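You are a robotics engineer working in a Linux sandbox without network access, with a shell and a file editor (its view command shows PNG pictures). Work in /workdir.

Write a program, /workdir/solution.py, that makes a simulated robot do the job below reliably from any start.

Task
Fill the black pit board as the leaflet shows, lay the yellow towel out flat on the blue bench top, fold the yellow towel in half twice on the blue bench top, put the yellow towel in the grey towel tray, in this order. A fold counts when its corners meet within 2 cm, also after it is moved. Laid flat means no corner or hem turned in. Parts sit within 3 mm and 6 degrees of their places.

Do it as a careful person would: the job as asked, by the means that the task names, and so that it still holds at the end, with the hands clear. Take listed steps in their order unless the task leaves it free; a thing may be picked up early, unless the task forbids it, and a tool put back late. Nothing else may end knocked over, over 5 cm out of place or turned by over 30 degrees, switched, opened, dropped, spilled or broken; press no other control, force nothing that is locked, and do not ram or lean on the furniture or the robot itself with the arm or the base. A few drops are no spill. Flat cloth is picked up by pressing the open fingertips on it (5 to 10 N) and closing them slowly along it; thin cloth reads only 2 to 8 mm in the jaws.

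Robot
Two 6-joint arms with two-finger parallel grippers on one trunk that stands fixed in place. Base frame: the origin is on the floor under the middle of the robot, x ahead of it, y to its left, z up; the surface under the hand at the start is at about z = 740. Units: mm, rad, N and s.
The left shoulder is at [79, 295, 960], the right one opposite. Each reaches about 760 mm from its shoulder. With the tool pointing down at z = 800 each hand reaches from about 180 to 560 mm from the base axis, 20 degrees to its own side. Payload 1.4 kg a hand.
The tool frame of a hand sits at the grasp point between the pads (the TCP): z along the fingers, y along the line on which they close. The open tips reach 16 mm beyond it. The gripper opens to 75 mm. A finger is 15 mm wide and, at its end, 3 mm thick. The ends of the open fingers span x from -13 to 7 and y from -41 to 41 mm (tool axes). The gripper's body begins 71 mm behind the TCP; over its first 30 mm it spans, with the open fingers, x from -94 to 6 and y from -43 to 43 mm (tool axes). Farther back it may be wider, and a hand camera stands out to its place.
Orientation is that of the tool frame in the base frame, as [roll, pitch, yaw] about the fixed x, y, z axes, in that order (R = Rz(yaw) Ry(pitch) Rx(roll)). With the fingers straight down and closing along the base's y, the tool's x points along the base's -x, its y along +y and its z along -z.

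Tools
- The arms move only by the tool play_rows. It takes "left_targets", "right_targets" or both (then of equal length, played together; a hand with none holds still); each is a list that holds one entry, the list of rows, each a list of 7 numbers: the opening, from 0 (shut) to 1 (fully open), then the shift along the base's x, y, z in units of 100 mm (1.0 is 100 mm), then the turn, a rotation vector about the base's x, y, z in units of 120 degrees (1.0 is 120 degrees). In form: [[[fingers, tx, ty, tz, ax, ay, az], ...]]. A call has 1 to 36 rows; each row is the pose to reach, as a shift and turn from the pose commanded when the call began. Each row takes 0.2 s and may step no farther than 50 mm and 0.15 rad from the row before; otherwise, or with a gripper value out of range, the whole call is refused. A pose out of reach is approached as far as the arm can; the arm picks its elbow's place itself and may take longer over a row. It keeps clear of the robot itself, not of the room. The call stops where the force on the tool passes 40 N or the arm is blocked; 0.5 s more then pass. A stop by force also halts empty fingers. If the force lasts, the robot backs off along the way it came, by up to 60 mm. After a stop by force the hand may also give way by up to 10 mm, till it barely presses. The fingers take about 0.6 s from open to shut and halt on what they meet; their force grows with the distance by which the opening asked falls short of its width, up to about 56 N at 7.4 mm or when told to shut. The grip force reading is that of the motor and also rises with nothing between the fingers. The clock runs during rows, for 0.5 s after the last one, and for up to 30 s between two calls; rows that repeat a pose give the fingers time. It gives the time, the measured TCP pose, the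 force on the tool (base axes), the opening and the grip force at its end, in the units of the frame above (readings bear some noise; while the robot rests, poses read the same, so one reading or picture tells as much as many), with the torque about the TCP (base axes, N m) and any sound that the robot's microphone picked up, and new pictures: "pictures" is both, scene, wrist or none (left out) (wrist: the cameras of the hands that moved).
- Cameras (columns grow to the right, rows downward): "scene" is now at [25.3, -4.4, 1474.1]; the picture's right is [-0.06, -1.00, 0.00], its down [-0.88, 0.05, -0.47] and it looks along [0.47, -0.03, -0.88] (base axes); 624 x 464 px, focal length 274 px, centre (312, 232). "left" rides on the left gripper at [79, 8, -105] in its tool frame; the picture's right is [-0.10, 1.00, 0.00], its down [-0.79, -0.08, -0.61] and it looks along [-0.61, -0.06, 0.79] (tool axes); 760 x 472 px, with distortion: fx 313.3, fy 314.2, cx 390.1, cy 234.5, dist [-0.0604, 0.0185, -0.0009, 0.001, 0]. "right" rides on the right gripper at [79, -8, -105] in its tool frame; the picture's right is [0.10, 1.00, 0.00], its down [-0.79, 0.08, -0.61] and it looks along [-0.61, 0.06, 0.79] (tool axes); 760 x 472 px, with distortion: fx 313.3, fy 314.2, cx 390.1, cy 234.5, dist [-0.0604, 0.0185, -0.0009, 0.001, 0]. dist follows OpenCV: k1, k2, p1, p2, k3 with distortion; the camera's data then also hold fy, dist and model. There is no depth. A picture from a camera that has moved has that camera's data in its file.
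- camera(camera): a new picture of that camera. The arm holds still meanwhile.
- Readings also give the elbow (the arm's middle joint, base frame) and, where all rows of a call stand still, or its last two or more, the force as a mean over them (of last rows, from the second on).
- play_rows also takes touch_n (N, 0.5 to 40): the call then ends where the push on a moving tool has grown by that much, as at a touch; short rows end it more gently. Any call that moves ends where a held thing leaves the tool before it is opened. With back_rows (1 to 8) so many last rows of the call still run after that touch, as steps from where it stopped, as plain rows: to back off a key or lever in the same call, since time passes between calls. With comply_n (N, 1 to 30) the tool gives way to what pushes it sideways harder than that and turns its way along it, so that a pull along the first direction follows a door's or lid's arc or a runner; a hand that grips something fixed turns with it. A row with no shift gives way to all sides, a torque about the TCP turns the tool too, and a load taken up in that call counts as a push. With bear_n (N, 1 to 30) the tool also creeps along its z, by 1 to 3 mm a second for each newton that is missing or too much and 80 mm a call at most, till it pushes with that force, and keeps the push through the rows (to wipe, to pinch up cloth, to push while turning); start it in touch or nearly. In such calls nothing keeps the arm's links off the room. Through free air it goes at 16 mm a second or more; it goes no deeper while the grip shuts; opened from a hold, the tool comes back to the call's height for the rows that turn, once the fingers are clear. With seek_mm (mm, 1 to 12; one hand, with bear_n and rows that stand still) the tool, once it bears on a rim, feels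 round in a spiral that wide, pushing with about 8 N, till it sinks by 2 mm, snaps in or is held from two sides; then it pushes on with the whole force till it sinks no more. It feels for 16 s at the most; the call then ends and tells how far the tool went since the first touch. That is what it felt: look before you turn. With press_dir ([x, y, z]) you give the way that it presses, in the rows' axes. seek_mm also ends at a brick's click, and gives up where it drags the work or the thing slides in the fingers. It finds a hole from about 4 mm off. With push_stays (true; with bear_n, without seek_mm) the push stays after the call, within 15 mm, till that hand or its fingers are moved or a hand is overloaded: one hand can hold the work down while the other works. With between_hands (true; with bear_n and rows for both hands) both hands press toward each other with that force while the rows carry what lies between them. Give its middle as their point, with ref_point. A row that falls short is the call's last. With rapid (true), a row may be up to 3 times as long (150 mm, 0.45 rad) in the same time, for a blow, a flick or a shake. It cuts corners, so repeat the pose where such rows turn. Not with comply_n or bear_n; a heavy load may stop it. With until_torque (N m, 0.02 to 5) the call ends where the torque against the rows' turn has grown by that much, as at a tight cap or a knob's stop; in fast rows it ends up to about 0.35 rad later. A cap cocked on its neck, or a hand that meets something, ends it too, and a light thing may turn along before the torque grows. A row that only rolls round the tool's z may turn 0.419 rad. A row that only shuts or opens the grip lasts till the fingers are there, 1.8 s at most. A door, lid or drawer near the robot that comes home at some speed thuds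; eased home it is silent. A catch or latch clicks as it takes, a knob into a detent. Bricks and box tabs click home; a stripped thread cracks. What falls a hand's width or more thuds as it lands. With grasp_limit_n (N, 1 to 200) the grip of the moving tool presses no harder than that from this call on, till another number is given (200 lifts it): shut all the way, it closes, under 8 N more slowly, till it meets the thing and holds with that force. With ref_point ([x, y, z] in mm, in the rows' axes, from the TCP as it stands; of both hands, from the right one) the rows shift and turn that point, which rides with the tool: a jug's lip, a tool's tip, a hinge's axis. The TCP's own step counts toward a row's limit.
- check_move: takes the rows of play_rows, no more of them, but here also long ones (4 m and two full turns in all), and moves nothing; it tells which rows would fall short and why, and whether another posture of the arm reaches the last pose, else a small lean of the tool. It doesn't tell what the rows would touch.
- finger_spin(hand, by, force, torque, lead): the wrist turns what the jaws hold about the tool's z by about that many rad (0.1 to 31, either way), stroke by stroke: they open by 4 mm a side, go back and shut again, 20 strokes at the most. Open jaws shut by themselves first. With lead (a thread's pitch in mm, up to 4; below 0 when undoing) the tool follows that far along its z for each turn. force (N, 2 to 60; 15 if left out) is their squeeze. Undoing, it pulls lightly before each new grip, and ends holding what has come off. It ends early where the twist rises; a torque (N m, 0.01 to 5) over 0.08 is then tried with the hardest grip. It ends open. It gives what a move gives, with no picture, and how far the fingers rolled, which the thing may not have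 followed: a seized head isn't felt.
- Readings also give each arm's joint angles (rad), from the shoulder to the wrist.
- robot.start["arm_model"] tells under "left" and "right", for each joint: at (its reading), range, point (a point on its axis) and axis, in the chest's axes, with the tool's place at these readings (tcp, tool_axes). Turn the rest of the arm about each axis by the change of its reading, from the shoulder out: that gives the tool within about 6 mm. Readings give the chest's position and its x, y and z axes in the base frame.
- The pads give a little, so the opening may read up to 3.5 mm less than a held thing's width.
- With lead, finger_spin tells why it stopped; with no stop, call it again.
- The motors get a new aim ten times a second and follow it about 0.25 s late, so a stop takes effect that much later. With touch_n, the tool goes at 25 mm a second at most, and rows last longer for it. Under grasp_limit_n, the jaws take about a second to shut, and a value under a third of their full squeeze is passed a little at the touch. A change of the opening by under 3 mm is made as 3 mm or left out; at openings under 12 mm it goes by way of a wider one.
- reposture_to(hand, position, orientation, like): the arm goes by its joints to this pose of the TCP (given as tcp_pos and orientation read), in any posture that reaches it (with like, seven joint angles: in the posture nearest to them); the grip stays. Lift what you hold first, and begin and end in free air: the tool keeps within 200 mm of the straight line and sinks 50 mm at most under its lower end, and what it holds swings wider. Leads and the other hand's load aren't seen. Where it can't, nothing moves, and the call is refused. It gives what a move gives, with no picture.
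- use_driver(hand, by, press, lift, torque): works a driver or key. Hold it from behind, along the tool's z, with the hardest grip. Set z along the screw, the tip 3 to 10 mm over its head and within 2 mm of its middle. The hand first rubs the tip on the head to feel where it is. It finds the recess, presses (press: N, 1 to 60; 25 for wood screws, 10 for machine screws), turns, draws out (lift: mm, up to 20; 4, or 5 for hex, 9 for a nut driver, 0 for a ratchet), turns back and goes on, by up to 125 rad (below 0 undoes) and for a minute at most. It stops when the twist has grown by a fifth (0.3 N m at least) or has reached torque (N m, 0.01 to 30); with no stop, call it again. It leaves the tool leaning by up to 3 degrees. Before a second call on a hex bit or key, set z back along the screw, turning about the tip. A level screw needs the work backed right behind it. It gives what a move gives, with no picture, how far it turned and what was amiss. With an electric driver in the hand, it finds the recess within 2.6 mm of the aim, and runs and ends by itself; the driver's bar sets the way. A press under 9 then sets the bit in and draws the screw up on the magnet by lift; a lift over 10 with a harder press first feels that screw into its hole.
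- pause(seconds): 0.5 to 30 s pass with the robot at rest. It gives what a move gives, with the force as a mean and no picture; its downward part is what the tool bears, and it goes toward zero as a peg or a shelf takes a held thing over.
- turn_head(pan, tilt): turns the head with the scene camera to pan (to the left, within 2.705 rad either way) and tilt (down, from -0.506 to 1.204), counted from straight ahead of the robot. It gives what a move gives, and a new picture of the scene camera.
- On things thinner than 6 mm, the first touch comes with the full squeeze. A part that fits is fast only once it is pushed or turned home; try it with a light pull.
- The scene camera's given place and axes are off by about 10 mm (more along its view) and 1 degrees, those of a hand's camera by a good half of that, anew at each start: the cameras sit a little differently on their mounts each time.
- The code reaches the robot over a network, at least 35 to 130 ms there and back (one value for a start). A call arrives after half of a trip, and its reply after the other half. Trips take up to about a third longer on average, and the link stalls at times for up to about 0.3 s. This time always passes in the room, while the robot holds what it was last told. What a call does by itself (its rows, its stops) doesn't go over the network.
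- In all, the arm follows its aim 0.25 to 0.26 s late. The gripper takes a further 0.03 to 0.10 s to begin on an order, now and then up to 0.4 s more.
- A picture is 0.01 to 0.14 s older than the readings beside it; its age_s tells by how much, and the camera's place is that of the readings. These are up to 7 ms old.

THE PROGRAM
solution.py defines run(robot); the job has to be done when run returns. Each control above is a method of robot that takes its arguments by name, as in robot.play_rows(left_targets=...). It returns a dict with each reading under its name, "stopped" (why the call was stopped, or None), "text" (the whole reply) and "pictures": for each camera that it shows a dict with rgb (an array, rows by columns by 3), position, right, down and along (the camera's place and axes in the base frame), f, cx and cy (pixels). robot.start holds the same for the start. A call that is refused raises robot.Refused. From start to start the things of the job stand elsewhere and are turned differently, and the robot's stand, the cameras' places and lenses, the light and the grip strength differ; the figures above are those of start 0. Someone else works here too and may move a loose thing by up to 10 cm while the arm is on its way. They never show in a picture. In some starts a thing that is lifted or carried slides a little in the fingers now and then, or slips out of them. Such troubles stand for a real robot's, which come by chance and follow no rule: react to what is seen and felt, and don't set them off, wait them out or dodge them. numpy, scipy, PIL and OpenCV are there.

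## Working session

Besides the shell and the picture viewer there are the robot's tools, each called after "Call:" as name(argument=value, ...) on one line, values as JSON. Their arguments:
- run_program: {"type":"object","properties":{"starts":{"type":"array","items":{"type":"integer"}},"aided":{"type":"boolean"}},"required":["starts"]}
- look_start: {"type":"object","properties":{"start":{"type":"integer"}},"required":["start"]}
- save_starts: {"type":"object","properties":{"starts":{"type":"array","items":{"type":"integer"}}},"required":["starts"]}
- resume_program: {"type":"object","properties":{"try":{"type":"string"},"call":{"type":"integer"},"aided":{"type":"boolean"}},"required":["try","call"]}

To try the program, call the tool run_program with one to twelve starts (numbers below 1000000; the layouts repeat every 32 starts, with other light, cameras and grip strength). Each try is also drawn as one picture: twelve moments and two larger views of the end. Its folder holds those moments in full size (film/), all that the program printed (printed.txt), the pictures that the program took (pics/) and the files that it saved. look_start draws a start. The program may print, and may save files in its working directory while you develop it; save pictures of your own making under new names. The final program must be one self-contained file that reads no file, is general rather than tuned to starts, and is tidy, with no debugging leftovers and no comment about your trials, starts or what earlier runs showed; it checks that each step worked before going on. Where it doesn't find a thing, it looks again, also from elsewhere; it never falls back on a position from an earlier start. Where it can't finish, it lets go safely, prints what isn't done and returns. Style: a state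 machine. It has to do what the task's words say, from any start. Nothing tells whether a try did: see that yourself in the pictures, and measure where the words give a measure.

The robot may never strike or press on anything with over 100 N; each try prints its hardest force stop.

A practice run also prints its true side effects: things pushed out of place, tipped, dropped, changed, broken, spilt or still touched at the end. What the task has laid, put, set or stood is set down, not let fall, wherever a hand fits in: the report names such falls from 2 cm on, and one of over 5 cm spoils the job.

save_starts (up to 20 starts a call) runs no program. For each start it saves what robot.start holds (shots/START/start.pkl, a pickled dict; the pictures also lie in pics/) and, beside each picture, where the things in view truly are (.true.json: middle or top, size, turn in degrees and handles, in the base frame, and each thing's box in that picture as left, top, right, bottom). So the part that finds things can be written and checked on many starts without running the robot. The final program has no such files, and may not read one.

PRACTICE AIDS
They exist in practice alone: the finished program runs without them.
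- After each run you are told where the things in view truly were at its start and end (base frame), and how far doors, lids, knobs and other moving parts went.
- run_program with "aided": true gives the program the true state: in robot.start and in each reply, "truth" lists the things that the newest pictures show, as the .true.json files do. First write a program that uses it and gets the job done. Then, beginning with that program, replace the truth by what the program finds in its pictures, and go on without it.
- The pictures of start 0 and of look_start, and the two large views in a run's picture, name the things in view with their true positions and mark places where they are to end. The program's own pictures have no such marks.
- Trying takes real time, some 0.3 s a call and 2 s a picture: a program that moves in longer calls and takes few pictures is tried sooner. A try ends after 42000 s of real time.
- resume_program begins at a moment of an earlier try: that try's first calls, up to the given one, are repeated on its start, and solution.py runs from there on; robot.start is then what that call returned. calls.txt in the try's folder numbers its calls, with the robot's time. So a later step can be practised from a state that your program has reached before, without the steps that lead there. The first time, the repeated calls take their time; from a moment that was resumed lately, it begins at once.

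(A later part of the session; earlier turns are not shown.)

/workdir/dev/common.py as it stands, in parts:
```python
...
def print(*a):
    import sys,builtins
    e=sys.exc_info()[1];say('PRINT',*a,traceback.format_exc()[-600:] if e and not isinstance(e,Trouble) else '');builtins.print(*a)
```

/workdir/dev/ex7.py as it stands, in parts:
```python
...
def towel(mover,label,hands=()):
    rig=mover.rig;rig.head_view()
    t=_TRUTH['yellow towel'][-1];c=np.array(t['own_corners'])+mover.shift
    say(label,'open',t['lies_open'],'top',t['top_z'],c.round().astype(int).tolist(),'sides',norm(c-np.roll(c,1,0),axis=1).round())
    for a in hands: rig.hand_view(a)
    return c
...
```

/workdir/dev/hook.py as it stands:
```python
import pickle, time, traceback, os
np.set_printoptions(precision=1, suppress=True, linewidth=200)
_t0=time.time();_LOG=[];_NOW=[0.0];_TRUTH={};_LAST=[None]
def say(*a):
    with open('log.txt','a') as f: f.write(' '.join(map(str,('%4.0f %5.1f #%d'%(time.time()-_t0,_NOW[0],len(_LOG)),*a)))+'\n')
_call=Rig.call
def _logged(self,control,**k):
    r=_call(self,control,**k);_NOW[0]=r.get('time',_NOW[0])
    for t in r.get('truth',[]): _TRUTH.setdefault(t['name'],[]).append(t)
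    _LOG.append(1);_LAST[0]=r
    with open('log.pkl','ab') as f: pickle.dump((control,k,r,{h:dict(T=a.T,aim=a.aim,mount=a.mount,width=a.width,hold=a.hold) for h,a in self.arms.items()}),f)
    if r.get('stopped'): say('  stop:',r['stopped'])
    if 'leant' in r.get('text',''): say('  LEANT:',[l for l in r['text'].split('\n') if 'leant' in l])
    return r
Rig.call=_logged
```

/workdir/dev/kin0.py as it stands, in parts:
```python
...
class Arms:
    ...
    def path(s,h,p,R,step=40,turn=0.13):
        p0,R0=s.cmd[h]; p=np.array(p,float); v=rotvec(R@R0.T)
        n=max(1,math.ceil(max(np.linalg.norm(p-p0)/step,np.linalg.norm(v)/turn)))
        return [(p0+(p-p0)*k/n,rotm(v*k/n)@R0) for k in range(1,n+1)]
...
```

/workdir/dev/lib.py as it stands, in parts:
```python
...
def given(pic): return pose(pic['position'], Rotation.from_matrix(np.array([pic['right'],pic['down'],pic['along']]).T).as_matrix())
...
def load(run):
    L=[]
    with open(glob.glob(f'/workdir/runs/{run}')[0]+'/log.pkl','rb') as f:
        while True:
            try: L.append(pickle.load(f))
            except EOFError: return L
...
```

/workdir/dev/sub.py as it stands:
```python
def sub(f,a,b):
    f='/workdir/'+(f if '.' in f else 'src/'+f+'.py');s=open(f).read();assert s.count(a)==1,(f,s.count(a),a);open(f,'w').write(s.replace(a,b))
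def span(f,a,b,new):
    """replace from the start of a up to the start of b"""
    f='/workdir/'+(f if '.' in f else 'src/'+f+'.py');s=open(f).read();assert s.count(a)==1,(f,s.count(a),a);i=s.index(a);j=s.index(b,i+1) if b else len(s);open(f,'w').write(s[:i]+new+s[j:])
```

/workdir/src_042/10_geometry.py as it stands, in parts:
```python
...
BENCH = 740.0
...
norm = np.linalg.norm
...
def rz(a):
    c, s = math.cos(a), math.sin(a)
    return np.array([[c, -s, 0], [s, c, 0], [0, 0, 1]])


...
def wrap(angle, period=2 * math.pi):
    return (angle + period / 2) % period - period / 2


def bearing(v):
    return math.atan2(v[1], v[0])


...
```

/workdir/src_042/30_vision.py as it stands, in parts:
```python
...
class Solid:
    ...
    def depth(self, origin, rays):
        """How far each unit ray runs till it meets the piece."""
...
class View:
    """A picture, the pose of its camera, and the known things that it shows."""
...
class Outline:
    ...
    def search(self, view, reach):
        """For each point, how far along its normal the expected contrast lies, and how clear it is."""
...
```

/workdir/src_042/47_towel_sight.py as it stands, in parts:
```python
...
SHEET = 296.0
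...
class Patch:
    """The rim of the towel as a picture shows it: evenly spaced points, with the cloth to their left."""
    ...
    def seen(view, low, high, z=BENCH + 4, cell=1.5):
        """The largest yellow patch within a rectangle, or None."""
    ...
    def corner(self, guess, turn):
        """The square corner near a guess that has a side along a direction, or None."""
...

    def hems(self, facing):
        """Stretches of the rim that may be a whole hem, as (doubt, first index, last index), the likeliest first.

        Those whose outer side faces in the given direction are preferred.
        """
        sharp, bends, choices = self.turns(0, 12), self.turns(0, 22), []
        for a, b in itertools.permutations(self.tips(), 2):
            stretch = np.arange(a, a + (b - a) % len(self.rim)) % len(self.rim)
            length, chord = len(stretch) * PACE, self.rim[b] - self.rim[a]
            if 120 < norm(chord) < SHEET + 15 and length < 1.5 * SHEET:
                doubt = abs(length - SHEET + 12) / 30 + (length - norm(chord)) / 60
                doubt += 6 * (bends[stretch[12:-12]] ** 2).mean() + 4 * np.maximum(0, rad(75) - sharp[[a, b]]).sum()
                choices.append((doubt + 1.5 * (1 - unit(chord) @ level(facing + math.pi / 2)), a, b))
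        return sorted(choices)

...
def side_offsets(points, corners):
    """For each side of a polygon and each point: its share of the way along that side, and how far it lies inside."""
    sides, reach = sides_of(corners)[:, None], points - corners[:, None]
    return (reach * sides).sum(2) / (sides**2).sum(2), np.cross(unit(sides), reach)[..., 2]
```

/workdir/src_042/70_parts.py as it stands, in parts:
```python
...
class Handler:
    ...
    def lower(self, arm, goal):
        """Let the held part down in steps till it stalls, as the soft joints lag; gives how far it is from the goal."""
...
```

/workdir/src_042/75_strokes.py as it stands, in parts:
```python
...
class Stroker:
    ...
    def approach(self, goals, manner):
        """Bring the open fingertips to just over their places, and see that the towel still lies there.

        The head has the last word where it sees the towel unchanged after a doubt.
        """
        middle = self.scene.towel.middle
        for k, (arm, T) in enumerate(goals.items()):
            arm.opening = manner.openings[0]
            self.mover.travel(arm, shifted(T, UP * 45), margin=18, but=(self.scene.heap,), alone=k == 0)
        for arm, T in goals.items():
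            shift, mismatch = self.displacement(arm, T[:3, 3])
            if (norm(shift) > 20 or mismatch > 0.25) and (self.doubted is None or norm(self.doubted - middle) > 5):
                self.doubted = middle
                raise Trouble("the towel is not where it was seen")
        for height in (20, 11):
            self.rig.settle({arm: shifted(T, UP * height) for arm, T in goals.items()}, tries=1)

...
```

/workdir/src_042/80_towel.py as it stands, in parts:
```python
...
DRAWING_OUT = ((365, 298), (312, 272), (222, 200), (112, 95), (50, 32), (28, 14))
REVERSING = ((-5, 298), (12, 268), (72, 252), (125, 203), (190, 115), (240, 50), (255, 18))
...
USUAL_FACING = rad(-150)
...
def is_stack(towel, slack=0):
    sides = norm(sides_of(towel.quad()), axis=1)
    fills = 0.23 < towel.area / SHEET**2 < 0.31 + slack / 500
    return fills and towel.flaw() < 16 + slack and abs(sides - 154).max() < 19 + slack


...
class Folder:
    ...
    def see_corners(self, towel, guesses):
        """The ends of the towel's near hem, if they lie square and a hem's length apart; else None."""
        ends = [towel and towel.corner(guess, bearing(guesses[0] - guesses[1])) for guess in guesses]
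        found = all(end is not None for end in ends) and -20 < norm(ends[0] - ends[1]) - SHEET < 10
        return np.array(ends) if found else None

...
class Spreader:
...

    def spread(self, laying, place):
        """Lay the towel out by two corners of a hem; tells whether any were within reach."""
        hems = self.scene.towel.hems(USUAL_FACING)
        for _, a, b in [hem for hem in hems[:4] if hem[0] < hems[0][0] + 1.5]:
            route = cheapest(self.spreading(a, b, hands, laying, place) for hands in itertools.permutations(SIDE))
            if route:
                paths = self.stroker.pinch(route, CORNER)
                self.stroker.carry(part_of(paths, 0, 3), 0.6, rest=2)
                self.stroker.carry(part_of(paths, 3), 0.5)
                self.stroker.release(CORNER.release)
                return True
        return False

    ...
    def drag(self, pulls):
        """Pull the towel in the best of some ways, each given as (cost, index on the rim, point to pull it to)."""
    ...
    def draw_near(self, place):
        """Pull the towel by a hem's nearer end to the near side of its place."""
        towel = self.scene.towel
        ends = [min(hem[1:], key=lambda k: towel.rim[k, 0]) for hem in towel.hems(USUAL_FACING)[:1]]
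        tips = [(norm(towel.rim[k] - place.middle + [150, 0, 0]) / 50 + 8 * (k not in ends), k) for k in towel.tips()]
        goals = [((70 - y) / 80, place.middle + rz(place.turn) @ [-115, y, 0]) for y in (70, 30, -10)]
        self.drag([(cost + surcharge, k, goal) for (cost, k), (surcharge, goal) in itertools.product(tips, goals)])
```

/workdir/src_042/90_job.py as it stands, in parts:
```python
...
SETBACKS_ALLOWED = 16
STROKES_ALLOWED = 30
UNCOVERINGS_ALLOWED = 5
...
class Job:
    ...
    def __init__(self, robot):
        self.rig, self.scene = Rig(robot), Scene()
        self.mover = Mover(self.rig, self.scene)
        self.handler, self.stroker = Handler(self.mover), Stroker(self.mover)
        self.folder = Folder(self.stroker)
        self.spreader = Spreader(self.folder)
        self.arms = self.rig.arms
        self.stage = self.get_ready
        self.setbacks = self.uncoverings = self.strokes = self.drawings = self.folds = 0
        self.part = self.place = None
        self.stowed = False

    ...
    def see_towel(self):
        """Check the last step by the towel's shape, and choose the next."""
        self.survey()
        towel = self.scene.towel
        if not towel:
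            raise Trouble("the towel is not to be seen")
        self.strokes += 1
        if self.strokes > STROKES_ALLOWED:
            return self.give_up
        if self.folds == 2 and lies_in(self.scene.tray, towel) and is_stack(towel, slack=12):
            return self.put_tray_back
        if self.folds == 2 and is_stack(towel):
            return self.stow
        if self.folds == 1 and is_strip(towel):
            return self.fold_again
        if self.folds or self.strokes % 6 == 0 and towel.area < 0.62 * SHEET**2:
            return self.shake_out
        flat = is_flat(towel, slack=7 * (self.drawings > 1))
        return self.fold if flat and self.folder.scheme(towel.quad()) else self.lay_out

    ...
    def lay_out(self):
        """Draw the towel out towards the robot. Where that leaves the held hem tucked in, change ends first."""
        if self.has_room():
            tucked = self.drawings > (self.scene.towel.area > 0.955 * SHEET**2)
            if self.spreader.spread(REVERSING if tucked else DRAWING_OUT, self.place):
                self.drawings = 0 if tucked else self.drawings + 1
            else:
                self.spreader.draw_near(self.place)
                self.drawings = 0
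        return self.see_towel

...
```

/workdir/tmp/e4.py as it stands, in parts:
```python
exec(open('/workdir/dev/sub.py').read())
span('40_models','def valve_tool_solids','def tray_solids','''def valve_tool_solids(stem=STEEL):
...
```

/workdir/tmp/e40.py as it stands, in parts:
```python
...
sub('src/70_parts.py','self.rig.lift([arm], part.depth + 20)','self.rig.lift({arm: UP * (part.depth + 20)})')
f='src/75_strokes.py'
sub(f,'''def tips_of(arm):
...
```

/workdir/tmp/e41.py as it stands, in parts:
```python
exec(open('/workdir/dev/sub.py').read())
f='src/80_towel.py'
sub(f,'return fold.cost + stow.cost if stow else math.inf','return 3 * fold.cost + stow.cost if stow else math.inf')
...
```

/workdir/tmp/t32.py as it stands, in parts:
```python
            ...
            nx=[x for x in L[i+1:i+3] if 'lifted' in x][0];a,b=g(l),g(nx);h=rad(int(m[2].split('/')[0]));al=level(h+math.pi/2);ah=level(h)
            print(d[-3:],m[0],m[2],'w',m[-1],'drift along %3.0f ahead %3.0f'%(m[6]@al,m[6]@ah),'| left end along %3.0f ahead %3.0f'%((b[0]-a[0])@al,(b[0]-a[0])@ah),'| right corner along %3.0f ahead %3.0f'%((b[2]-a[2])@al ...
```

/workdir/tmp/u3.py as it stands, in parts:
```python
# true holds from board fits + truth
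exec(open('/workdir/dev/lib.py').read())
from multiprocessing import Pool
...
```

```bash
cd /workdir && cat > tmp/w1.py <<'E'
exec(open('/workdir/dev/lib.py').read())
import re,ast
out=[];ims=[]
for d in sorted(glob.glob('/workdir/runs/03[689]_*')+glob.glob('/workdir/runs/04[01]_*')):
    if not os.path.exists(d+'/log.txt'): continue
    lines=open(d+'/log.txt').read().split('\n');want=[]
    for i,l in enumerate(lines):
        if 'see_corners' in l and 'carry' in lines[i-1]:
            n=int(re.search(r'#(\d+)',l).group(1));r=ast.literal_eval(l.split('see_corners ')[1])
            nxt=[m for m in lines[i:] if ' >' in m][:1]
            want.append((n,r,nxt[0].split(' >')[1][:150] if nxt else ''))
    if not want: continue
    L=load(os.path.basename(d))
    for n,r,nxt in want:
        p=L[n-1][2]['pictures']['scene'];out.append((os.path.basename(d),n,p,r,nxt))
    del L
pickle.dump(out,open('/workdir/tmp/lower.pkl','wb'));print(len(out))
E
python tmp/w1.py
cat > tmp/w2.py <<'E'
exec(open('/workdir/dev/lib.py').read())
ims=[]
for d,n,p,r,nxt in pickle.load(open('/workdir/tmp/lower.pkl','rb')):
    v=View(p,given(p));P=Patch.seen(v,np.array([200,-600,0.]),np.array([800,600,0.]))
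    g=np.c_[np.array(r[0] or r[2]),[BENCH]*2]
    e=[P.corner(x,bearing(g[0]-g[1])) for x in g]
    if any(x is None for x in e): print(d,n,'none',r[0],nxt[:60]);continue
    e=np.array(e);al,ac=side_offsets(P.rim,e);m=(al[0]>0.05)&(al[0]<0.95)&(abs(ac[0])<40)
    gg=np.c_[np.array(r[2]),[BENCH]*2]
    print(d[:3],d[-3:],n,'ok' if r[0] else 'NO','len %.0f'%norm(e[0]-e[1]),'dev %.0f %.0f'%(ac[0][m].min(),ac[0][m].max()),'cdep',[round(P.depth(x)) for x in e],'skew %.1f'%math.degrees(wrap(bearing(e[0]-e[1])-bearing(gg[0]-gg[1]))),'|',re.sub(r'q01.*open','',nxt)[:125] if (re:=__import__('re')) else '')
E
python tmp/w2.py | sed 's/, /,/g' | awk '{print}' | cut -c1-185
```

```text
42
038 352 357 ok len 302 dev -5 1 cdep [-7,-5] skew 2.4 | fold_again area 0.511 sides [299 149 302 150] flaw 9  0.52 pairs [313,105,7]+[1,-7,5] [330,-190,3]+[7,-2,5]
038 353 420 ok len 291 dev -3 0 cdep [-4,-5] skew 0.5 | fold_again area 0.516 sides [302 152 302 149] flaw 8  0.52 pairs [312,196,5]+[6,3,5] [325,-101,3]+[-9,8,4]
038 359 375 ok len 294 dev -2 1 cdep [-3,-6] skew 2.4 | fold_again area 0.513 sides [302 150 302 148] flaw 10  0.52 pairs [314,96,4]+[0,-9,8] [343,-200,3]+[7,-4,6]
038 369 415 ok len 305 dev -2 1 cdep [-5,-5] skew 1.3 | fold_again area 0.526 sides [301 154 305 151] flaw 9  0.52 pairs [322,-9,7]+[6,-7,4] [334,-305,3]+[11,-2,6]
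038 377 361 ok len 298 dev -3 1 cdep [-5,-6] skew -1.4 | fold_again area 0.509 sides [298 149 301 150] flaw 7  0.51 pairs [328,136,7]+[5,-3,4] [330,-161,3]+[7,0,6]
038 378 377 ok len 306 dev -4 1 cdep [-3,-5] skew -0.6 | fold_again area 0.526 sides [303 153 303 152] flaw 10  0.53 pairs [310,-144,4]+[11,-8,7] [313,-441,3]+[9,-3,5]
039 384 364 ok len 291 dev -4 1 cdep [-8,-5] skew 2.5 | lay_out area 0.520 sides [306 151 302 151] flaw 14  0.52 pairs [347,140,6]+[11,10,5] [314,-153,3]+[-10,18,2]
039 385 449 ok len 294 dev -4 0 cdep [-4,-6] skew 1.8 | fold_again area 0.517 sides [304 153 303 147] flaw 9  0.53 pairs [315,200,3]+[10,5,4] [325,-97,3]+[-10,12,3]
039 386 373 ok len 299 dev -4 1 cdep [-4,-5] skew 1.0 | fold_again area 0.518 sides [304 150 304 150] flaw 11  0.51 pairs [337,-49,4]+[11,9,7] [364,-345,3]+[-10,14,3]
039 391 356 ok len 296 dev -4 1 cdep [-5,-5] skew 1.2 | fold_again area 0.519 sides [307 151 303 149] flaw 11  0.52 pairs [330,128,5]+[10,7,6] [304,-168,3]+[-9,14,2]
039 394 487 ok len 299 dev -2 1 cdep [-4,-6] skew -0.2 | fold_again area 0.520 sides [303 151 303 150] flaw 11  0.52 pairs [329,-42,5]+[12,7,7] [327,-339,3]+[-9,14,4]
039 397 635 ok len 297 dev -3 2 cdep [-5,-6] skew 1.8 | fold_again area 0.519 sides [304 151 304 149] flaw 11  0.53 pairs [328,-48,5]+[14,7,6] [320,-344,3]+[-8,15,3]
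039 400 359 ok len 302 dev -3 1 cdep [-3,-6] skew 1.7 | fold_again area 0.517 sides [302 148 303 152] flaw 9  0.53 pairs [303,-9,3]+[13,8,6] [371,-299,3]+[-7,11,6]
039 401 411 ok len 293 dev -3 1 cdep [-5,-5] skew 1.2 | fold_again area 0.516 sides [302 148 305 151] flaw 12  0.51 pairs [316,-6,4]+[11,8,10] [325,-301,3]+[-7,12,4]
039 401 575 ok len 295 dev -6 2 cdep [-5,-3] skew 0.8 | give_up area 0.460 sides [303 131 303 136] flaw 9  0.48 pairs [329,-13,3]+[-5,9,17] [339,-302,3]+[-26,5,15]
039 409 366 ok len 299 dev -5 1 cdep [-5,-6] skew -0.4 | fold_again area 0.517 sides [305 151 306 147] flaw 11  0.52 pairs [341,162,3]+[7,7,9] [307,-118,5]+[13,-16,0] [320,-1
040 419 407 ok len 296 dev -3 0 cdep [-4,-4] skew -0.8 | fold_again area 0.510 sides [302 147 304 149] flaw 11  0.53 pairs [304,213,4]+[13,6,4] [314,-83,3]+[-2,12,6]
040 420 441 ok len 294 dev -1 1 cdep [-4,-5] skew 0.2 | fold_again area 0.517 sides [306 151 302 148] flaw 10  0.53 pairs [284,209,3]+[9,5,5] [311,-87,3]+[-10,10,2]
040 421 553 ok len 302 dev -6 1 cdep [-3,-6] skew -1.4 | lay_out area 0.456 sides [302 130 303 135] flaw 5  0.54 pairs [276,240,-14]+[29,1,24] [277,-54,-20]+[16,2,29]
040 424 381 ok len 298 dev -4 1 cdep [-6,-6] skew 4.9 | fold_again area 0.513 sides [300 149 301 151] flaw 10  0.52 pairs [305,60,7]+[11,7,5] [384,-226,3]+[-11,8,4]
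040 425 413 ok len 293 dev -2 1 cdep [-4,-6] skew 0.7 | fold_again area 0.523 sides [304 149 305 153] flaw 11  0.52 pairs [321,257,3]+[12,6,5] [310,-39,3]+[-2,9,6]
040 427 423 ok len 299 dev -2 1 cdep [-5,-6] skew 0.7 | fold_again area 0.515 sides [300 147 301 154] flaw 9  0.52 pairs [322,60,6]+[13,4,5] [340,-237,3]+[-7,9,6]
040 430 439 ok len 296 dev -1 1 cdep [-4,-3] skew 1.2 | fold_again area 0.511 sides [301 149 302 148] flaw 9  0.53 pairs [281,-84,5]+[9,5,5] [297,-382,3]+[-6,11,5]
040 435 377 ok len 293 dev -3 0 cdep [-5,-4] skew 0.6 | fold_again area 0.515 sides [301 149 303 151] flaw 9  0.51 pairs [307,146,4]+[8,6,11] [318,-150,3]+[-3,11,5]
040 438 411 ok len 297 dev -3 1 cdep [-5,-5] skew 1.2 | fold_again area 0.519 sides [301 149 302 153] flaw 9  0.51 pairs [313,77,7]+[15,6,4] [322,-219,3]+[-8,10,3]
040 442 452 ok len 294 dev -2 1 cdep [-3,-6] skew 0.6 | fold_again area 0.518 sides [299 148 304 154] flaw 7  0.53 pairs [313,-148,5]+[18,7,5] [318,-444,3]+[-6,11,4]
040 445 329 ok len 297 dev -4 1 cdep [-5,-5] skew 3.6 | fold_again area 0.524 sides [304 149 304 154] flaw 11  0.52 pairs [318,-31,7]+[12,8,4] [353,-326,3]+[-8,11,4]
041 453 452 ok len 291 dev -3 1 cdep [-4,-5] skew 2.7 | fold_again area 0.514 sides [302 151 302 148] flaw 8  0.52 pairs [363,148,3]+[6,2,5] [373,-148,3]+[-12,6,2]
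041 453 592 ok len 291 dev -3 1 cdep [-5,-5] skew 2.5 | fold_again area 0.506 sides [305 147 301 147] flaw 10  0.52 pairs [343,227,3]+[3,5,10] [341,-71,5]+[18,11,4]
041 460 741 ok len 300 dev -3 1 cdep [-4,-5] skew -1.4 | fold_again area 0.516 sides [303 150 301 150] flaw 8  0.52 pairs [305,223,3]+[8,5,11] [298,-74,3]+[3,10,7]
041 463 528 ok len 299 dev -3 1 cdep [-5,-6] skew 2.6 | fold_again area 0.502 sides [298 148 299 148] flaw 9  0.52 pairs [320,121,5]+[10,2,5] [289,-171,3]+[-7,8,3]
041 463 743 ok len 301 dev -3 0 cdep [-6,-4] skew 2.3 | fold_again area 0.498 sides [299 150 297 143] flaw 6  0.52 pairs [332,119,4]+[3,3,6] [291,-173,3]+[-9,9,7]
041 464 333 ok len 298 dev -3 1 cdep [-4,-5] skew 3.1 | fold_again area 0.515 sides [300 151 304 149] flaw 8  0.52 pairs [355,-6,3]+[8,7,8] [432,-292,3]+[-11,7,3]
041 466 488 ok len 303 dev -3 1 cdep [-5,-5] skew -2.8 | fold_again area 0.507 sides [301 148 303 147] flaw 8  0.50 pairs [321,199,3]+[2,2,11] [324,-96,4]+[-6,6,12]
041 468 377 ok len 291 dev -2 1 cdep [-4,-4] skew -0.3 | fold_again area 0.518 sides [302 152 305 148] flaw 8  0.52 pairs [372,230,5]+[6,2,9] [350,-68,3]+[-7,14,3]
041 469 341 ok len 296 dev -3 1 cdep [-5,-5] skew -4.3 | fold_again area 0.516 sides [304 148 306 150] flaw 8  0.51 pairs [354,184,6]+[3,1,5] [335,-113,3]+[-7,16,11]
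041 471 435 ok len 297 dev -2 1 cdep [-5,-6] skew 0.0 | fold_again area 0.518 sides [304 153 303 148] flaw 9  0.52 pairs [278,206,4]+[8,3,5] [271,-90,3]+[-8,8,3]
041 472 541 ok len 294 dev -2 1 cdep [-5,-5] skew -1.8 | fold_again area 0.510 sides [302 148 303 149] flaw 9  0.51 pairs [321,334,3]+[7,2,6] [303,37,3]+[-2,8,7]
041 475 585 ok len 302 dev -3 0 cdep [-5,-5] skew 0.9 | give_up area 0.517 sides [306 150 302 149] flaw 9  0.50 pairs [294,365,3]+[5,2,7] [293,68,3]+[0,9,8]
041 476 360 ok len 302 dev -2 1 cdep [-3,-6] skew 2.3 | fold_again area 0.514 sides [301 150 304 149] flaw 7  0.52 pairs [291,-62,3]+[11,6,7] [357,-353,3]+[-11,8,3]
041 476 462 ok len 301 dev -3 1 cdep [-4,-4] skew 1.9 | fold_again area 0.514 sides [297 151 307 148] flaw 6  0.52 pairs [309,-56,8]+[-26,-7,0] [283,-63,8]+[26,7,0] [347,-35
041 479 460 ok len 298 dev -13 3 cdep [-6,-6] skew 4.6 | shake_out area 0.483 sides [295 129 302 158] flaw 14  0.49 pairs [297,69,3]+[6,0,6] [349,-215,3]+[-46,-2,6]
```

```bash
cd /workdir && tail -22 runs/041_start476/log.txt | cut -c1-260; grep -n "draw_near\| >" runs/041_start453/log.txt | cut -c1-150 | tail -32
```

```text
4829 660.2 #459 carry ([('l', [263, -85, 300], array([ 3., -1., -1.]), 3.8), ('r', [309, -347, 299], array([-3., -2., -3.]), 3.6)], '[[311, -356, 295], [334, -356, 29], [294, -64, 24], [263, -74, 291]]')
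4845 663.3 #461 carry ([('l', [430, -56, 140], array([-3., -1.,  3.]), 3.8), ('r', [477, -318, 139], array([-2.,  0.,  1.]), 3.6)], '[[479, -324, 139], [347, -352, 3], [287, -62, 7], [426, -44, 138]]')
4847 663.3 #462 see_corners ([[285.0, -61.0], [343.0, -352.0]], 'guess', [[305.0, -56.0], [356.0, -348.0]])
4863 666.3 #464 carry ([('l', [316, -71, 18], array([ 3., -1.,  4.]), 3.8), ('r', [359, -336, 17], array([1., 1., 3.]), 3.6)], 'pairs [287, -62, 7]+[32, 6, 8] [347, -352, 3]+[15, 13, 13]')
4868 667.2 #465 letgo [('l', [316, -72, 19], 3.8), ('r', [358, -335, 17], 3.6)] pairs [286, -62, 7]+[31, 6, 5] [347, -352, 3]+[12, 13, 10]
4888 674.4 #469 >fold_again area 0.514 sides [297 151 307 148] flaw 6 q01 [[282,-59],[338,-350]] | open 0.52 pairs [309,-56,8]+[-26,-7,0] [283,-63,8]+[26,7,0] [347,-352,3]+[-11,9,4]
4895 678.7 #471 displacement ('r', array([7.5, 2.5]), 0.02)
4920 685.2 #476 shut END [('r', [413, -309], '11/15/9', '11/15/-45', 'miss', [0, 1, 0], [2, -2, -2], 7.9)] was pairs [309, -56, 8]+[-26, -7, 0] [283, -63, 8]+[26, 7, 0] [347, -352, 3]+[-10, 9, 4]
4927 686.2 #477 lifted [(7.0, [410, -309, 30])] pairs [285, -69, 7]+[16, 7, 1] [364, -351, 4]+[-23, 8, 33]
4966 692.0 #480 carry ([('r', [365, -82, 22], array([3., 3., 6.]), 5.2)], 'at [284, -69, 7] rel [[16, 7, 1], [13, 11, 26], [40, -57, 37]] GAP 79 flat 73')
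4973 692.9 #481 letgo [('r', [365, -81, 22], 5.2)] at [284, -69, 7] rel [[16, 7, 1], [13, 11, 26], [39, -57, 37]] GAP 78 flat 73
5049 709.6 #485 >stow area 0.266 sides [157 152 149 154] flaw 10 q01 [[279,-60],[313,-213]] | open 0.27 at [282,-68,7] rel [[16,7,1],[12,11,24],[9,-6,31]] GAP 33 flat 17
5056 714.0 #487 displacement ('r', array([-2.5,  2.5]), 0.01)
5082 720.0 #491   stop: stopped in row 7 (right hand): the held thing left the tool; the commanded pose is now the measured one
5102 722.0 #492 shut STACK [('r', [384, -157], '13/25/15', '15/25/0', 'miss', [1, 1, 1], [4, 0, -1], 9.8)] was at [282, -69, 7] rel [[16, 8, 1], [13, 12, 24], [10, -5, 31]] GAP 33 flat 18
5113 723.4 #493 lifted [(9.8, [391, -156, 36])] at [283, -74, 6] rel [[16, 7, 2], [13, 12, 24], [10, -4, 29]] GAP 31 flat 18
5164 729.9 #496 carry ([('r', [551, -517, 23], array([3., 4., 5.]), 9.2)], 'at [453, -422, 8] rel [[8, 6, 4], [6, 7, 15], [4, -6, 21]] GAP 22 flat 13')
5171 730.8 #497 letgo [('r', [553, -517, 24], 9.2)] at [454, -422, 8] rel [[8, 5, 4], [5, 7, 15], [3, -7, 21]] GAP 22 flat 14
5200 738.2 #501 >put_tray_back area 0.288 sides [160 152 161 166] flaw 12 q01 [[448,-414],[496,-567]] | open 0.26 at [452,-416,8] rel [[9,6,4],[7,8,15],[4,-5,21]] GAP 22 flat 13
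5206 741.9 #503 find_board (array([547. , 134.1, 740. ]), -1.5213661415013848)
5214 745.8 #507 astray []
5219 749.3 #508 PRINT The board is filled, and the folded towel lies in the tray. 
101:2420 436.8 #355 >lay_out area 0.368 sides [176 267 170 128] flaw 26 q01 [[504,-58],[422,-214]] | open 0.36 [[515,-80,3],[428,-172,3],[689,-210,19]
108:2635 459.6 #368 draw_near 
109:2650 463.2 #370 >lay_out area 0.554 sides [315 259 188 211] flaw 49 q01 [[314,37],[459,-243]] | open 0.56 [[516,-30,3],[342,30,3],[457,-217,32],[6
115:2812 482.1 #383 draw_near 
116:2829 485.9 #385 >lay_out area 0.565 sides [321 261 195 201] flaw 46 q01 [[320,47],[454,-244]] | open 0.57 [[517,-29,3],[348,39,3],[454,-219,32],[6
122:2984 505.5 #398 draw_near 
123:2998 509.3 #400 >lay_out area 0.594 sides [325 275 204 199] flaw 45 q01 [[314,57],[443,-241]] | open 0.60 [[517,-22,3],[340,50,3],[443,-216,30],[6
129:3146 528.8 #413 draw_near 
130:3162 533.4 #415 >lay_out area 0.619 sides [327 283 202 209] flaw 43 q01 [[314,71],[429,-235]] | open 0.63 [[517,-15,3],[337,59,3],[426,-221,3],[65
138:3462 568.5 #435 >fold area 0.990 sides [294 295 295 295] flaw 5 q01 [[357,108],[356,-186]] | open 1.00 [[650,111,3],[356,106,3],[355,-186,3],[649,
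149:3767 604.8 #459 >fold_again area 0.514 sides [302 151 302 148] flaw 8 q01 [[364,154],[365,-148]] | open 0.52 pairs [363,148,3]+[6,2,5] [373,-148,3
157:4086 638.1 #475 >lay_out area 0.381 sides [115 250 174 304] flaw 30 q01 [[355,-1],[436,-82]] | open 0.39 pairs [460,34,3]+[-2,-21,0] [458,13,3]+[2
165:4593 680.5 #495 >lay_out area 0.480 sides [296 134 288 156] flaw 9 q01 [[338,80],[353,-216]] | open 0.49 [[483,84,11],[486,77,7],[338,-98,5],[486,
173:4821 718.4 #515 >lay_out area 0.451 sides [296 119 279 162] flaw 12 q01 [[510,92],[568,-198]] | open 0.44 pairs [556,105,3]+[-47,-18,0] [509,87,3]
181:5027 758.6 #535 >lay_out area 0.520 sides [295 159 274 166] flaw 22 q01 [[360,116],[349,-179]] | open 0.51 [[376,-8,3],[360,111,3],[350,-179,3],[3
189:5166 792.2 #555 >lay_out area 0.707 sides [345 186 231 299] flaw 34 q01 [[354,1],[579,-260]] | open 0.71 [[369,-4,3],[635,107,15],[647,-189,7],[56
197:5343 830.7 #575 >fold area 0.989 sides [291 298 299 291] flaw 8 q01 [[366,102],[355,-189]] | open 1.00 [[352,-188,5],[362,104,9],[656,97,7],[648,-
209:5585 877.5 #599 >fold_again area 0.506 sides [305 147 301 147] flaw 10 q01 [[340,234],[338,-71]] | open 0.52 pairs [343,227,3]+[3,5,10] [341,-71,5
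215:5731 904.1 #615 >stow area 0.259 sides [156 155 149 144] flaw 8 q01 [[335,230],[340,74]] | open 0.27 at [336,219,3] rel [[3,6,7],[-6,4,9],[-1,-1,2
221:5918 933.9 #631 >put_tray_back area 0.270 sides [157 151 155 156] flaw 11 q01 [[474,-257],[494,-413]] | open 0.26 at [480,-260,7] rel [[3,7,8],[-6
```

```bash
cd /workdir && cat > tmp/e42.py <<'E'
exec(open('/workdir/dev/sub.py').read())
sub('47_towel_sight','''    def hems(self, facing):''','''    def waviness(self, ends):
        """How far the rim strays from the straight line between two neighbouring corners."""
        along, across = (offsets[0] for offsets in side_offsets(self.rim, np.array(ends)))
        return abs(across[(abs(along - 0.5) < 0.45) & (abs(across) < 40)]).max(initial=0)

    def hems(self, facing):''')
sub('80_towel','''        """The ends of the towel's near hem, if they lie square and a hem's length apart; else None."""''','''        """The ends of the towel's near hem, if it lies straight and square at its full length; else None."""''')
sub('80_towel','''        return np.array(ends) if found else None''','''        return np.array(ends) if found and towel.waviness(ends) < 9 else None''')
sub('80_towel','''    def spread(self, laying, place):
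        """Lay the towel out by two corners of a hem; tells whether any were within reach."""
        hems = self.scene.towel.hems(USUAL_FACING)
        for _, a, b in [hem for hem in hems[:4] if hem[0] < hems[0][0] + 1.5]:''','''    def spread(self, laying, place, lenient):
        """Lay the towel out by two corners of a hem; tells whether any were within reach."""
        hems = self.scene.towel.hems(USUAL_FACING)
        count, doubt = (8, 8.0) if lenient else (4, 1.5)
        for _, a, b in [hem for hem in hems[:count] if hem[0] < hems[0][0] + doubt]:''')
sub('80_towel','''        goals = [((70 - y) / 80, place.middle + rz(place.turn) @ [-115, y, 0]) for y in (70, 30, -10)]
        self.drag([(cost + surcharge, k, goal) for (cost, k), (surcharge, goal) in itertools.product(tips, goals)])''','''        pulls = []
        for (cost, k), y in itertools.product(tips, (130, 70, 30, -10)):
            goal = place.middle + rz(place.turn) @ [-115, y, 0]
            pulls.append((cost + abs(70 - y) / 80 + max(0, 60 - norm(goal - towel.rim[k])) / 8, k, goal))
        self.drag(pulls)''')
sub('90_job','is_stack(towel, slack=12)','is_stack(towel, slack=20)')
sub('90_job','self.drawings = self.folds = 0\n        self.part','self.drawings = self.vain_tries = self.folds = 0\n        self.part')
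sub('90_job','''            tucked = self.drawings > (self.scene.towel.area > 0.955 * SHEET**2)
            if self.spreader.spread(REVERSING if tucked else DRAWING_OUT, self.place):
                self.drawings = 0 if tucked else self.drawings + 1
''','''            self.vain_tries += 1
            tucked = self.drawings > (self.scene.towel.area > 0.955 * SHEET**2)
            laying = REVERSING if tucked else DRAWING_OUT
            if self.vain_tries % 4 and self.spreader.spread(laying, self.place, lenient=self.vain_tries > 2):
                self.drawings, self.vain_tries = 0 if tucked else self.drawings + 1, 0
''')
sub('90_job','STROKES_ALLOWED = 30','STROKES_ALLOWED = 36')
sub('75_strokes','''        for k, (arm, T) in enumerate(goals.items()):
            arm.opening''','''        for k, (arm, T) in enumerate(list(goals.items())[:: (-1) ** self.mover.misses]):
            arm.opening''')
E
python tmp/e42.py && cat dev/build.sh && cat src/60_moving.py
```

```text
#!/bin/bash
# build.sh [dev files...] : concatenates src (+ dev additions) into solution.py
cd /workdir
python - "$@" <<'P'
import glob,sys
parts=[open(f).read().strip('\n') for f in sorted(glob.glob('src/[0-9]*.py'))+sys.argv[1:]]
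open('solution.py','w').write('\n\n\n'.join(parts)+'\n')
compile(open('solution.py').read(),'solution.py','exec')
P
grep -hoE '^(def |class )?[A-Za-z_]+( =|\(|:)' src/[0-9]*.py | sed -E 's/^(def|class) //; s/( =|\(|:)//' | sort | uniq -d | sed 's/^/DUPLICATE /'
# ---------------------------------------------------------------- getting about without touching

SIGHT_LINE = unit([-0.33, 0.0, 0.94])
ARMS_APART = 22
WHIMS = np.arange(9) + 2.0


def strain(arm, T):
    """How awkward a pose is for the arm; infinite where it cannot be held."""
    leeway, elbow = arm.leeway(T), arm.angles_at(T)[2]
    return math.inf if leeway < 0.04 or elbow < 0.6 else max(0, 0.3 - leeway) * 5 + max(0, 1.1 - elbow) * 4


def crowding(clearance, least=3.0):
    return math.inf if clearance < least else max(0, 12 - clearance) / 4


def least_costly(choices, surcharge):
    """The best of some (cost, ...) choices, or None; the surcharge is only reckoned for those that can win."""
    best = (math.inf,)
    for choice in sorted(choices, key=lambda choice: choice[0]):
        if choice[0] >= best[0]:
            break
        best = min(best, (choice[0] + surcharge(choice), *choice[1:]), key=lambda choice: choice[0])
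    return best if best[0] < math.inf else None


def shortest_way(arm, poses, is_clear):
    """The poses along the shortest clear route from the first pose to the second, by way of the others."""
    angles = [arm.angles_at(T) * JOINT_WEIGHTS for T in poses]
    lengths, legs = cdist(angles, angles) + 0.05, {}
    while True:
        before = shortest_path(lengths, indices=0, return_predecessors=True)[1]
        if before[1] < 0:
            return None
        route = [1]
        while route[0] != 0:
            route.insert(0, before[route[0]])
        for leg in zip(route, route[1:]):
            if leg not in legs:
                legs[leg] = arm.sweep(poses[leg[0]], poses[leg[1]])
                if not all(is_clear(T) for T in legs[leg]):
                    lengths[leg] = 0
                    break
        else:
            return [T for leg in zip(route, route[1:]) for T in legs[leg]]


def aside(hand):
    """Where an arm waits while the other works."""
    return tool([330, 290 if hand == "left" else -380, 1040], 0, rad(30))


class Mover:
    """Chooses poses and ways for the arms that keep clear of the scene and of each other."""

    def __init__(self, rig, scene):
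        self.rig, self.scene, self.arms = rig, scene, rig.arms
        self.misses = 0

    def whim(self, T):
        """A cost for a pose that changes with each miss, so that a step is not tried the same way again."""
        return self.misses and min(self.misses, 3) * (1 + math.sin(self.misses * 2.1 + T[:3, :3].ravel() @ WHIMS)) / 2

    def other(self, arm):
        return self.arms[OTHER[arm.hand]]

    def room(self, arm, *but, other=True):
        """A function that gives the arm's clearance at a pose; with low, the fingers may be down at the bench."""
        things = self.scene.obstacles(arm.held, self.other(arm).held, *but)
        mate = self.other(arm).balls(self.other(arm).T) if other else None

        def clearance(T, width=None, low=False, loaded=True):
            balls = arm.balls(T, width, loaded)
            heights = (balls[:, 2] - balls[:, 3])[balls[:, 3] > (15 if low else -1)] - BENCH
            most = min(75.0, heights.min())
            if T[0, 3] < 350:
                read = arm.reading_at(T)
                most = gap(arm.balls(read, width, False), [(PLATFORM, pose())], min(most, 4 * elbow_room(arm.hand, read)))
            return gap(balls, things, min(most, gap_between(balls, mate) - ARMS_APART) if other else most)

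        return clearance

    def way(self, arm, goal, margin, but=()):
        """The shortest clear way through a few raised poses; a tight start or end is left as fast as can be."""
        clearance, start = self.room(arm, *but), arm.true(arm.aim)
        ends = [(T, clearance(T)) for T in (start, goal)]
        vias = [shifted(T, [-0.2 * rise, 0, rise]) for T in (start, goal) for rise in (30, 70, 130, 210)]
        vias += [shifted(start, UP * 50), start @ pose([0, 0, -50])]
        halfway = arm.sweep(start, goal, 2)[0]
        vias += [shifted(halfway, [dx, 0, rise]) for dx in (-70, 0, 70) for rise in (40, 110, 200)]
        vias += [aside(arm.hand), tool([380, 180 * SIDE[arm.hand], 1000], 0, rad(20))]
        poses = [start, goal] + [T for T in vias if arm.leeway(T) > 0.02]
        for grace in (0, 50):

            def is_clear(T):
                gone = [max(0, norm(offset(E, T) * [1, 1, 1, 100, 100, 100]) - grace) for E, _ in ends]
                return clearance(T) > min(margin, *(left - 1 - grace / 20 + d / 5 for (_, left), d in zip(ends, gone)))

            way = shortest_way(arm, poses, is_clear)
            if way:
                return way
        raise Trouble("there is no clear way for the arm")

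    def travel(self, arm, goal, margin=25, but=(), rest=1, alone=True):
        """Go to a pose by a clear way; when the arm works alone, the other makes room for it."""
        other = self.other(arm)
        if alone and not other.held and gap_between(arm.balls(goal), other.balls(other.T)) < 60 + ARMS_APART:
            self.step_aside(other)
        if self.rig.play({arm: self.way(arm, goal, margin, but)}, 0.75 if arm.held else 1.0, rest, trust=0.5):
            raise Trouble("the arm was stopped on its way")

    def step_aside(self, arm):
        if norm(arm.T[:3, 3] - aside(arm.hand)[:3, 3]) > 40:
            if self.rig.play({arm: self.way(arm, aside(arm.hand), 25)}, trust=0.5):
                raise Trouble("the arm was stopped on its way")

    def park(self):
        """Raise both arms out of the head's sight."""
        ways = {arm: self.way(arm, parked(hand), 25) for hand, arm in self.arms.items()}
        count = max(len(way) for way in ways.values())
        ways = {arm: [pose_along([arm.T] + way, s) for s in np.linspace(0, len(way), count + 1)[1:]] for arm, way in ways.items()}
        if self.rig.play(ways, trust=0.5):
            raise Trouble("the arms were stopped on their way up")

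    def viewpoints(self, arm, target, distances, leans=(-20, 0, 15, 30, 45), margin=30):
        """Poses from which the hand's camera sees a point, the handiest first."""
        clearance, choices = self.room(arm, other=False), []
        for k, distance in enumerate(distances):
            for lean, heading in itertools.product(leans, range(-160, 161, 20)):
                T = tool(target, rad(heading), rad(lean))
                T = shifted(T, -T[:3, :3] @ (arm.mount[:3, 3] + distance * SIGHT_LINE))
                angles = arm.angles_at(T)
                if angles[2] > 0.85 and arm.leeway(T) > 0.08:
                    choices.append((arm.distance(T) + abs(lean - 15) / 30 + abs(angles[5]) + k + self.whim(T), T))
        for _, T in sorted(choices, key=lambda choice: choice[0]):
            eye = apply(T, arm.mount[:3, 3])
            blocked = first_hit(self.scene.things(), eye, unit(target - eye)[None])[0][0] < norm(target - eye) - 60
            if not blocked and clearance(T) > margin:
                yield T

    def look_at(self, arm, target, distances, **options):
        """A picture of a point from the hand's camera, or None where the arm cannot get a view."""
        for T in self.viewpoints(arm, target, distances, **options):
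            self.travel(arm, T)
            return self.rig.hand_view(arm)
        return None

    def refit(self, view, thing, spread=(6, 6, 5, 1.2, 1.2, 1.2), reach=30):
        """The outline of the board or the tray in a hand's picture, starting from where it was last seen."""
        seated = self.scene.seated() if thing is self.scene.board else []
        view = view.among(self.scene.things(thing, *seated))
        solids = thing.solids + [moved(solid, part.seat) for part in seated for solid in part.solids]
        guesses = [thing.T]
        if reach:
            tries = [thing.T @ pose([0, 0, z], rz(rad(a))) for a, z in ((0, 0), (-4, 0), (4, 0), (0, 14), (0, -14))]
            guesses = [T for _, T in slide(view, solids, tries, reach, BENCH_BLUE)[:1]]
        fits = [Fit([view], solids, T, spread, thing.T, (10, 6, 4, 3, 2), BENCH_BLUE) for T in guesses]
        return fits[0] if fits and fits[0].share > 0.6 and fits[0].count > 50 else None

    def find_board(self, first):
        """Find the board again from farther off; gives the view that shows it."""
        board = self.scene.board
        for arm, distances in ((first, (340, 400, 280)), (self.other(first), (400, 480, 560))):
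            view = self.look_at(arm, board.middle(), distances, margin=50)
            fit = view and self.refit(view, board, (40, 40, 8, 2, 2, 10), 60)
            if view and not fit:
                fit = self.scene.find(view, board, board.spot()[0], least=0.5)
            if fit:
                board.T = fit.T
                return view
        raise Trouble("the board is not to be seen")


# ---------------------------------------------------------------- calibration


def find_mount(rig, arm):
    """Where the hand's camera really sits, from the outline of the fingers in its picture."""
    view = rig.hand_view(arm)
    view.T, view.things = CAMERA_MOUNT[arm.hand], []
    solids = [moved(s, pose([0, side * arm.width / 2, 0])) for side in (1, -1) for s in FINGERS[side]] + PALM
    guesses = [pose(-view.T[:3, 2] * d) for d in range(-30, 36, 5)]
    guess = pose(slide(view, solids, guesses, 50, ANY_BACKDROP)[0][1][:3, 3])
    fit = Fit([view], solids, guess, [8, 8, 10, 0.3, 0.3, 0.3], pose(), (12, 8, 5, 3, 2), ANY_BACKDROP)
    if fit.share < 0.6:
        raise Trouble("the fingers are unclear in the hand's picture")
    arm.mount = inv(fit.T) @ view.T


def sightings(mover, arm, thing, count):
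    """See a thing from poses that differ widely; (reading, its pose in the tool frame and on the bench, weights)."""
    poses = list(mover.viewpoints(arm, thing.middle(), (290, 350, 420, 500, 580, 660), range(0, 76, 15), 60))
    angles = np.reshape([arm.angles_at(T) for T in poses], (-1, 6)) * [1.5, 1.5, 1, 1, 1, 0.5]
    nearness = np.array([np.clip(1.5 - norm(T[:3, 3] - thing.middle()) / 500, 0.2, 1) for T in poses])
    chosen = [0] if poses else []
    while len(chosen) < min(count + 3, len(poses)):
        chosen.append((cdist(angles, angles[chosen]).min(1) * nearness).argmax())
    planned, spare, found = chosen[:count], chosen[count:], []
    doubt = np.diag([0.3] * 3 + [0.001] * 3) * (1 if thing is mover.scene.board else 4)
    while planned:
        k = min(planned, key=lambda k: arm.distance(poses[k]))
        planned.remove(k)
        mover.travel(arm, poses[k], margin=60, rest=2)
        fit = mover.refit(mover.rig.hand_view(arm), thing, (40, 40, 40, 6, 6, 6), 90)
        if fit and fit.count > 100:
            found.append((arm.read, inv(arm.T) @ fit.T, thing.T, np.linalg.cholesky(inv(fit.cov / 4 + doubt**2)).T))
        elif spare:
            planned.append(spare.pop(0))
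    return found


def calibrate(arm, seen):
    """Find the joint offsets, the sag and the shift of an arm that make its sightings agree with the head's."""
    if len(seen) < 2:
        raise Trouble(f"the {arm.hand} hand has seen too little to calibrate its arm")

    def residuals(x):
        arm.offsets, arm.sag, arm.shift = rad(2.5) * x[:6], rad(0.3) + rad(0.12) * x[6:9], [12, 9, 4] * x[9:12]
        twist, misses = pose(R=rotm(rad(0.25) * x[12:])), [x]
        for read, relative, T, weights in seen:
            miss = weights @ offset(arm.true(read) @ twist @ relative, T)
            misses.append(miss / (1 + miss @ miss / 60) ** 0.25)
        return np.concatenate(misses)

    x = least_squares(residuals, np.zeros(15), max_nfev=25).x
    if np.median(abs(residuals(x)[len(x) :])) > 3:
        raise Trouble(f"the sightings of the {arm.hand} hand do not agree")
    arm.mount = pose(R=rotm(rad(0.25) * x[12:])) @ arm.mount
```

```bash
cd /workdir && sed -i "1s/.*/START=int((__import__('re').findall(r'start(\\\\d+)',os.getcwd())+['0'])[0])/" dev/common.py && head -1 dev/common.py && dev/build.sh dev/hook.py dev/common.py dev/towel_log.py && (timeout 500 python dev/mock_towel.py 3 2>&1 | tail -3 & timeout 500 python dev/mock.py 7 2>&1 | tail -3; wait); tail -4 tmp/mock_start3/log.txt | cut -c1-200; tail -4 tmp/mock_start7/log.txt | cut -c1-200
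```

```text
START=int((__import__('re').findall(r'start(\d+)',os.getcwd())+['0'])[0])
    if self.vain_tries % 4 and self.spreader.spread(laying, self.place, lenient=self.vain_tries > 2):
                               ~~~~~~~~~~~~~~~~~~~~^^^^^^^^^^^^^^^^^^^^^^^^^^^^^^^^^^^^^^^^^^^^^^^^^
TypeError: after.<locals>.h() got an unexpected keyword argument 'lenient'
  29   3.5 #1 make_room (array([435.,  30.]), np.float64(0.0), array([  0., -90.]))
  29  14.3 #7 letgo [('r', [502, -209, 11], 4)] 
  29  17.7 #9 slide_tray [  0. -90.   0.]
  29  21.0 #10 >lay_out area 0.371 sides [156 241 187 176] flaw 34 q01 [[436,114],[383,-32]]
 486 461.6 #357 make_room (array([435., -60.]), np.float64(0.0), array([   0., -180.]))
 486 469.3 #362 letgo [('r', [399, -298, 11], np.float64(0.0))] 
 486 472.7 #364 slide_tray [   0. -180.    0.]
 487 476.2 #366 >lay_out area 0.328 sides [176 153 169 228] flaw 36 q01 [[504,130],[369,18]]
```

```bash
cd /workdir && grep -n "def after" -A5 dev/mock_towel.py | head -12; sed -i 's/def h(self,\*a):/def h(self,*a,**k):/; s/r=f(self,\*a)/r=f(self,*a,**k)/' dev/mock_towel.py; grep -n "def after" -A5 dev/mock_towel.py | head
```

```text
20:def after(o,n,f,pre=None):
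21-    g=getattr(o,n)
22-    def h(*a):
23-        if pre: pre(*a)
24-        r=g(*a);f(r,*a);return r
25-    setattr(o,n,h)
20:def after(o,n,f,pre=None):
21-    g=getattr(o,n)
22-    def h(*a):
23-        if pre: pre(*a)
24-        r=g(*a);f(r,*a);return r
25-    setattr(o,n,h)
```

```bash
cd /workdir && sed -i '22s/.*/    def h(*a,**k):/; 24s/g(\*a)/g(*a,**k)/' dev/mock_towel.py && (timeout 300 python dev/mock_towel.py 3 2>&1 | tail -3 & timeout 300 python dev/mock_towel.py 12 2>&1 | tail -3; wait); grep -h " >\|PRINT" tmp/mock_start3/log.txt tmp/mock_start12/log.txt | cut -c1-120
```

```text
The board is filled, and the folded towel lies in the tray.
The board is filled, and the folded towel lies in the tray.
   0   3.5 #1 >lay_out area 0.371 sides [156 241 187 176] flaw 34 q01 [[436,114],[383,-32]]
  28  21.0 #10 >lay_out area 0.371 sides [156 241 187 176] flaw 34 q01 [[436,114],[383,-32]]
  34  56.3 #29 >fold area 1.000 sides [296 296 296 296] flaw 2 q01 [[287,178],[287,-118]]
  39  89.1 #51 >fold_again area 0.500 sides [296 148 296 148] flaw 1 q01 [[335,218],[335,-78]]
  40 114.2 #65 >stow area 0.250 sides [148 148 148 148] flaw 1 q01 [[335,218],[335,70]]
  40 131.7 #74 >stow area 0.250 sides [148 148 148 148] flaw 1 q01 [[335,218],[335,70]]
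  41 157.6 #88 >put_tray_back area 0.257 sides [150 150 150 150] flaw 1 q01 [[451,-192],[528,-321]]
  41 158.5 #89 PRINT The board is filled, and the folded towel lies in the tray. 
   0   3.5 #1 >lay_out area 0.451 sides [190 250 204 167] flaw 25 q01 [[462,181],[399,2]]
   9  20.8 #10 >lay_out area 0.451 sides [190 250 204 167] flaw 25 q01 [[462,181],[399,2]]
  18  57.3 #29 >fold area 1.000 sides [296 296 296 296] flaw 2 q01 [[287,138],[287,-158]]
  25  90.5 #51 >fold_again area 0.500 sides [296 148 296 148] flaw 1 q01 [[335,258],[335,-38]]
  28 115.4 #65 >stow area 0.250 sides [148 148 148 148] flaw 1 q01 [[335,258],[335,110]]
  28 132.7 #74 >stow area 0.250 sides [148 148 148 148] flaw 1 q01 [[335,258],[335,110]]
  31 159.6 #88 >put_tray_back area 0.257 sides [150 150 150 150] flaw 1 q01 [[486,-208],[533,-351]]
  31 160.5 #89 PRINT The board is filled, and the folded towel lies in the tray. 
```

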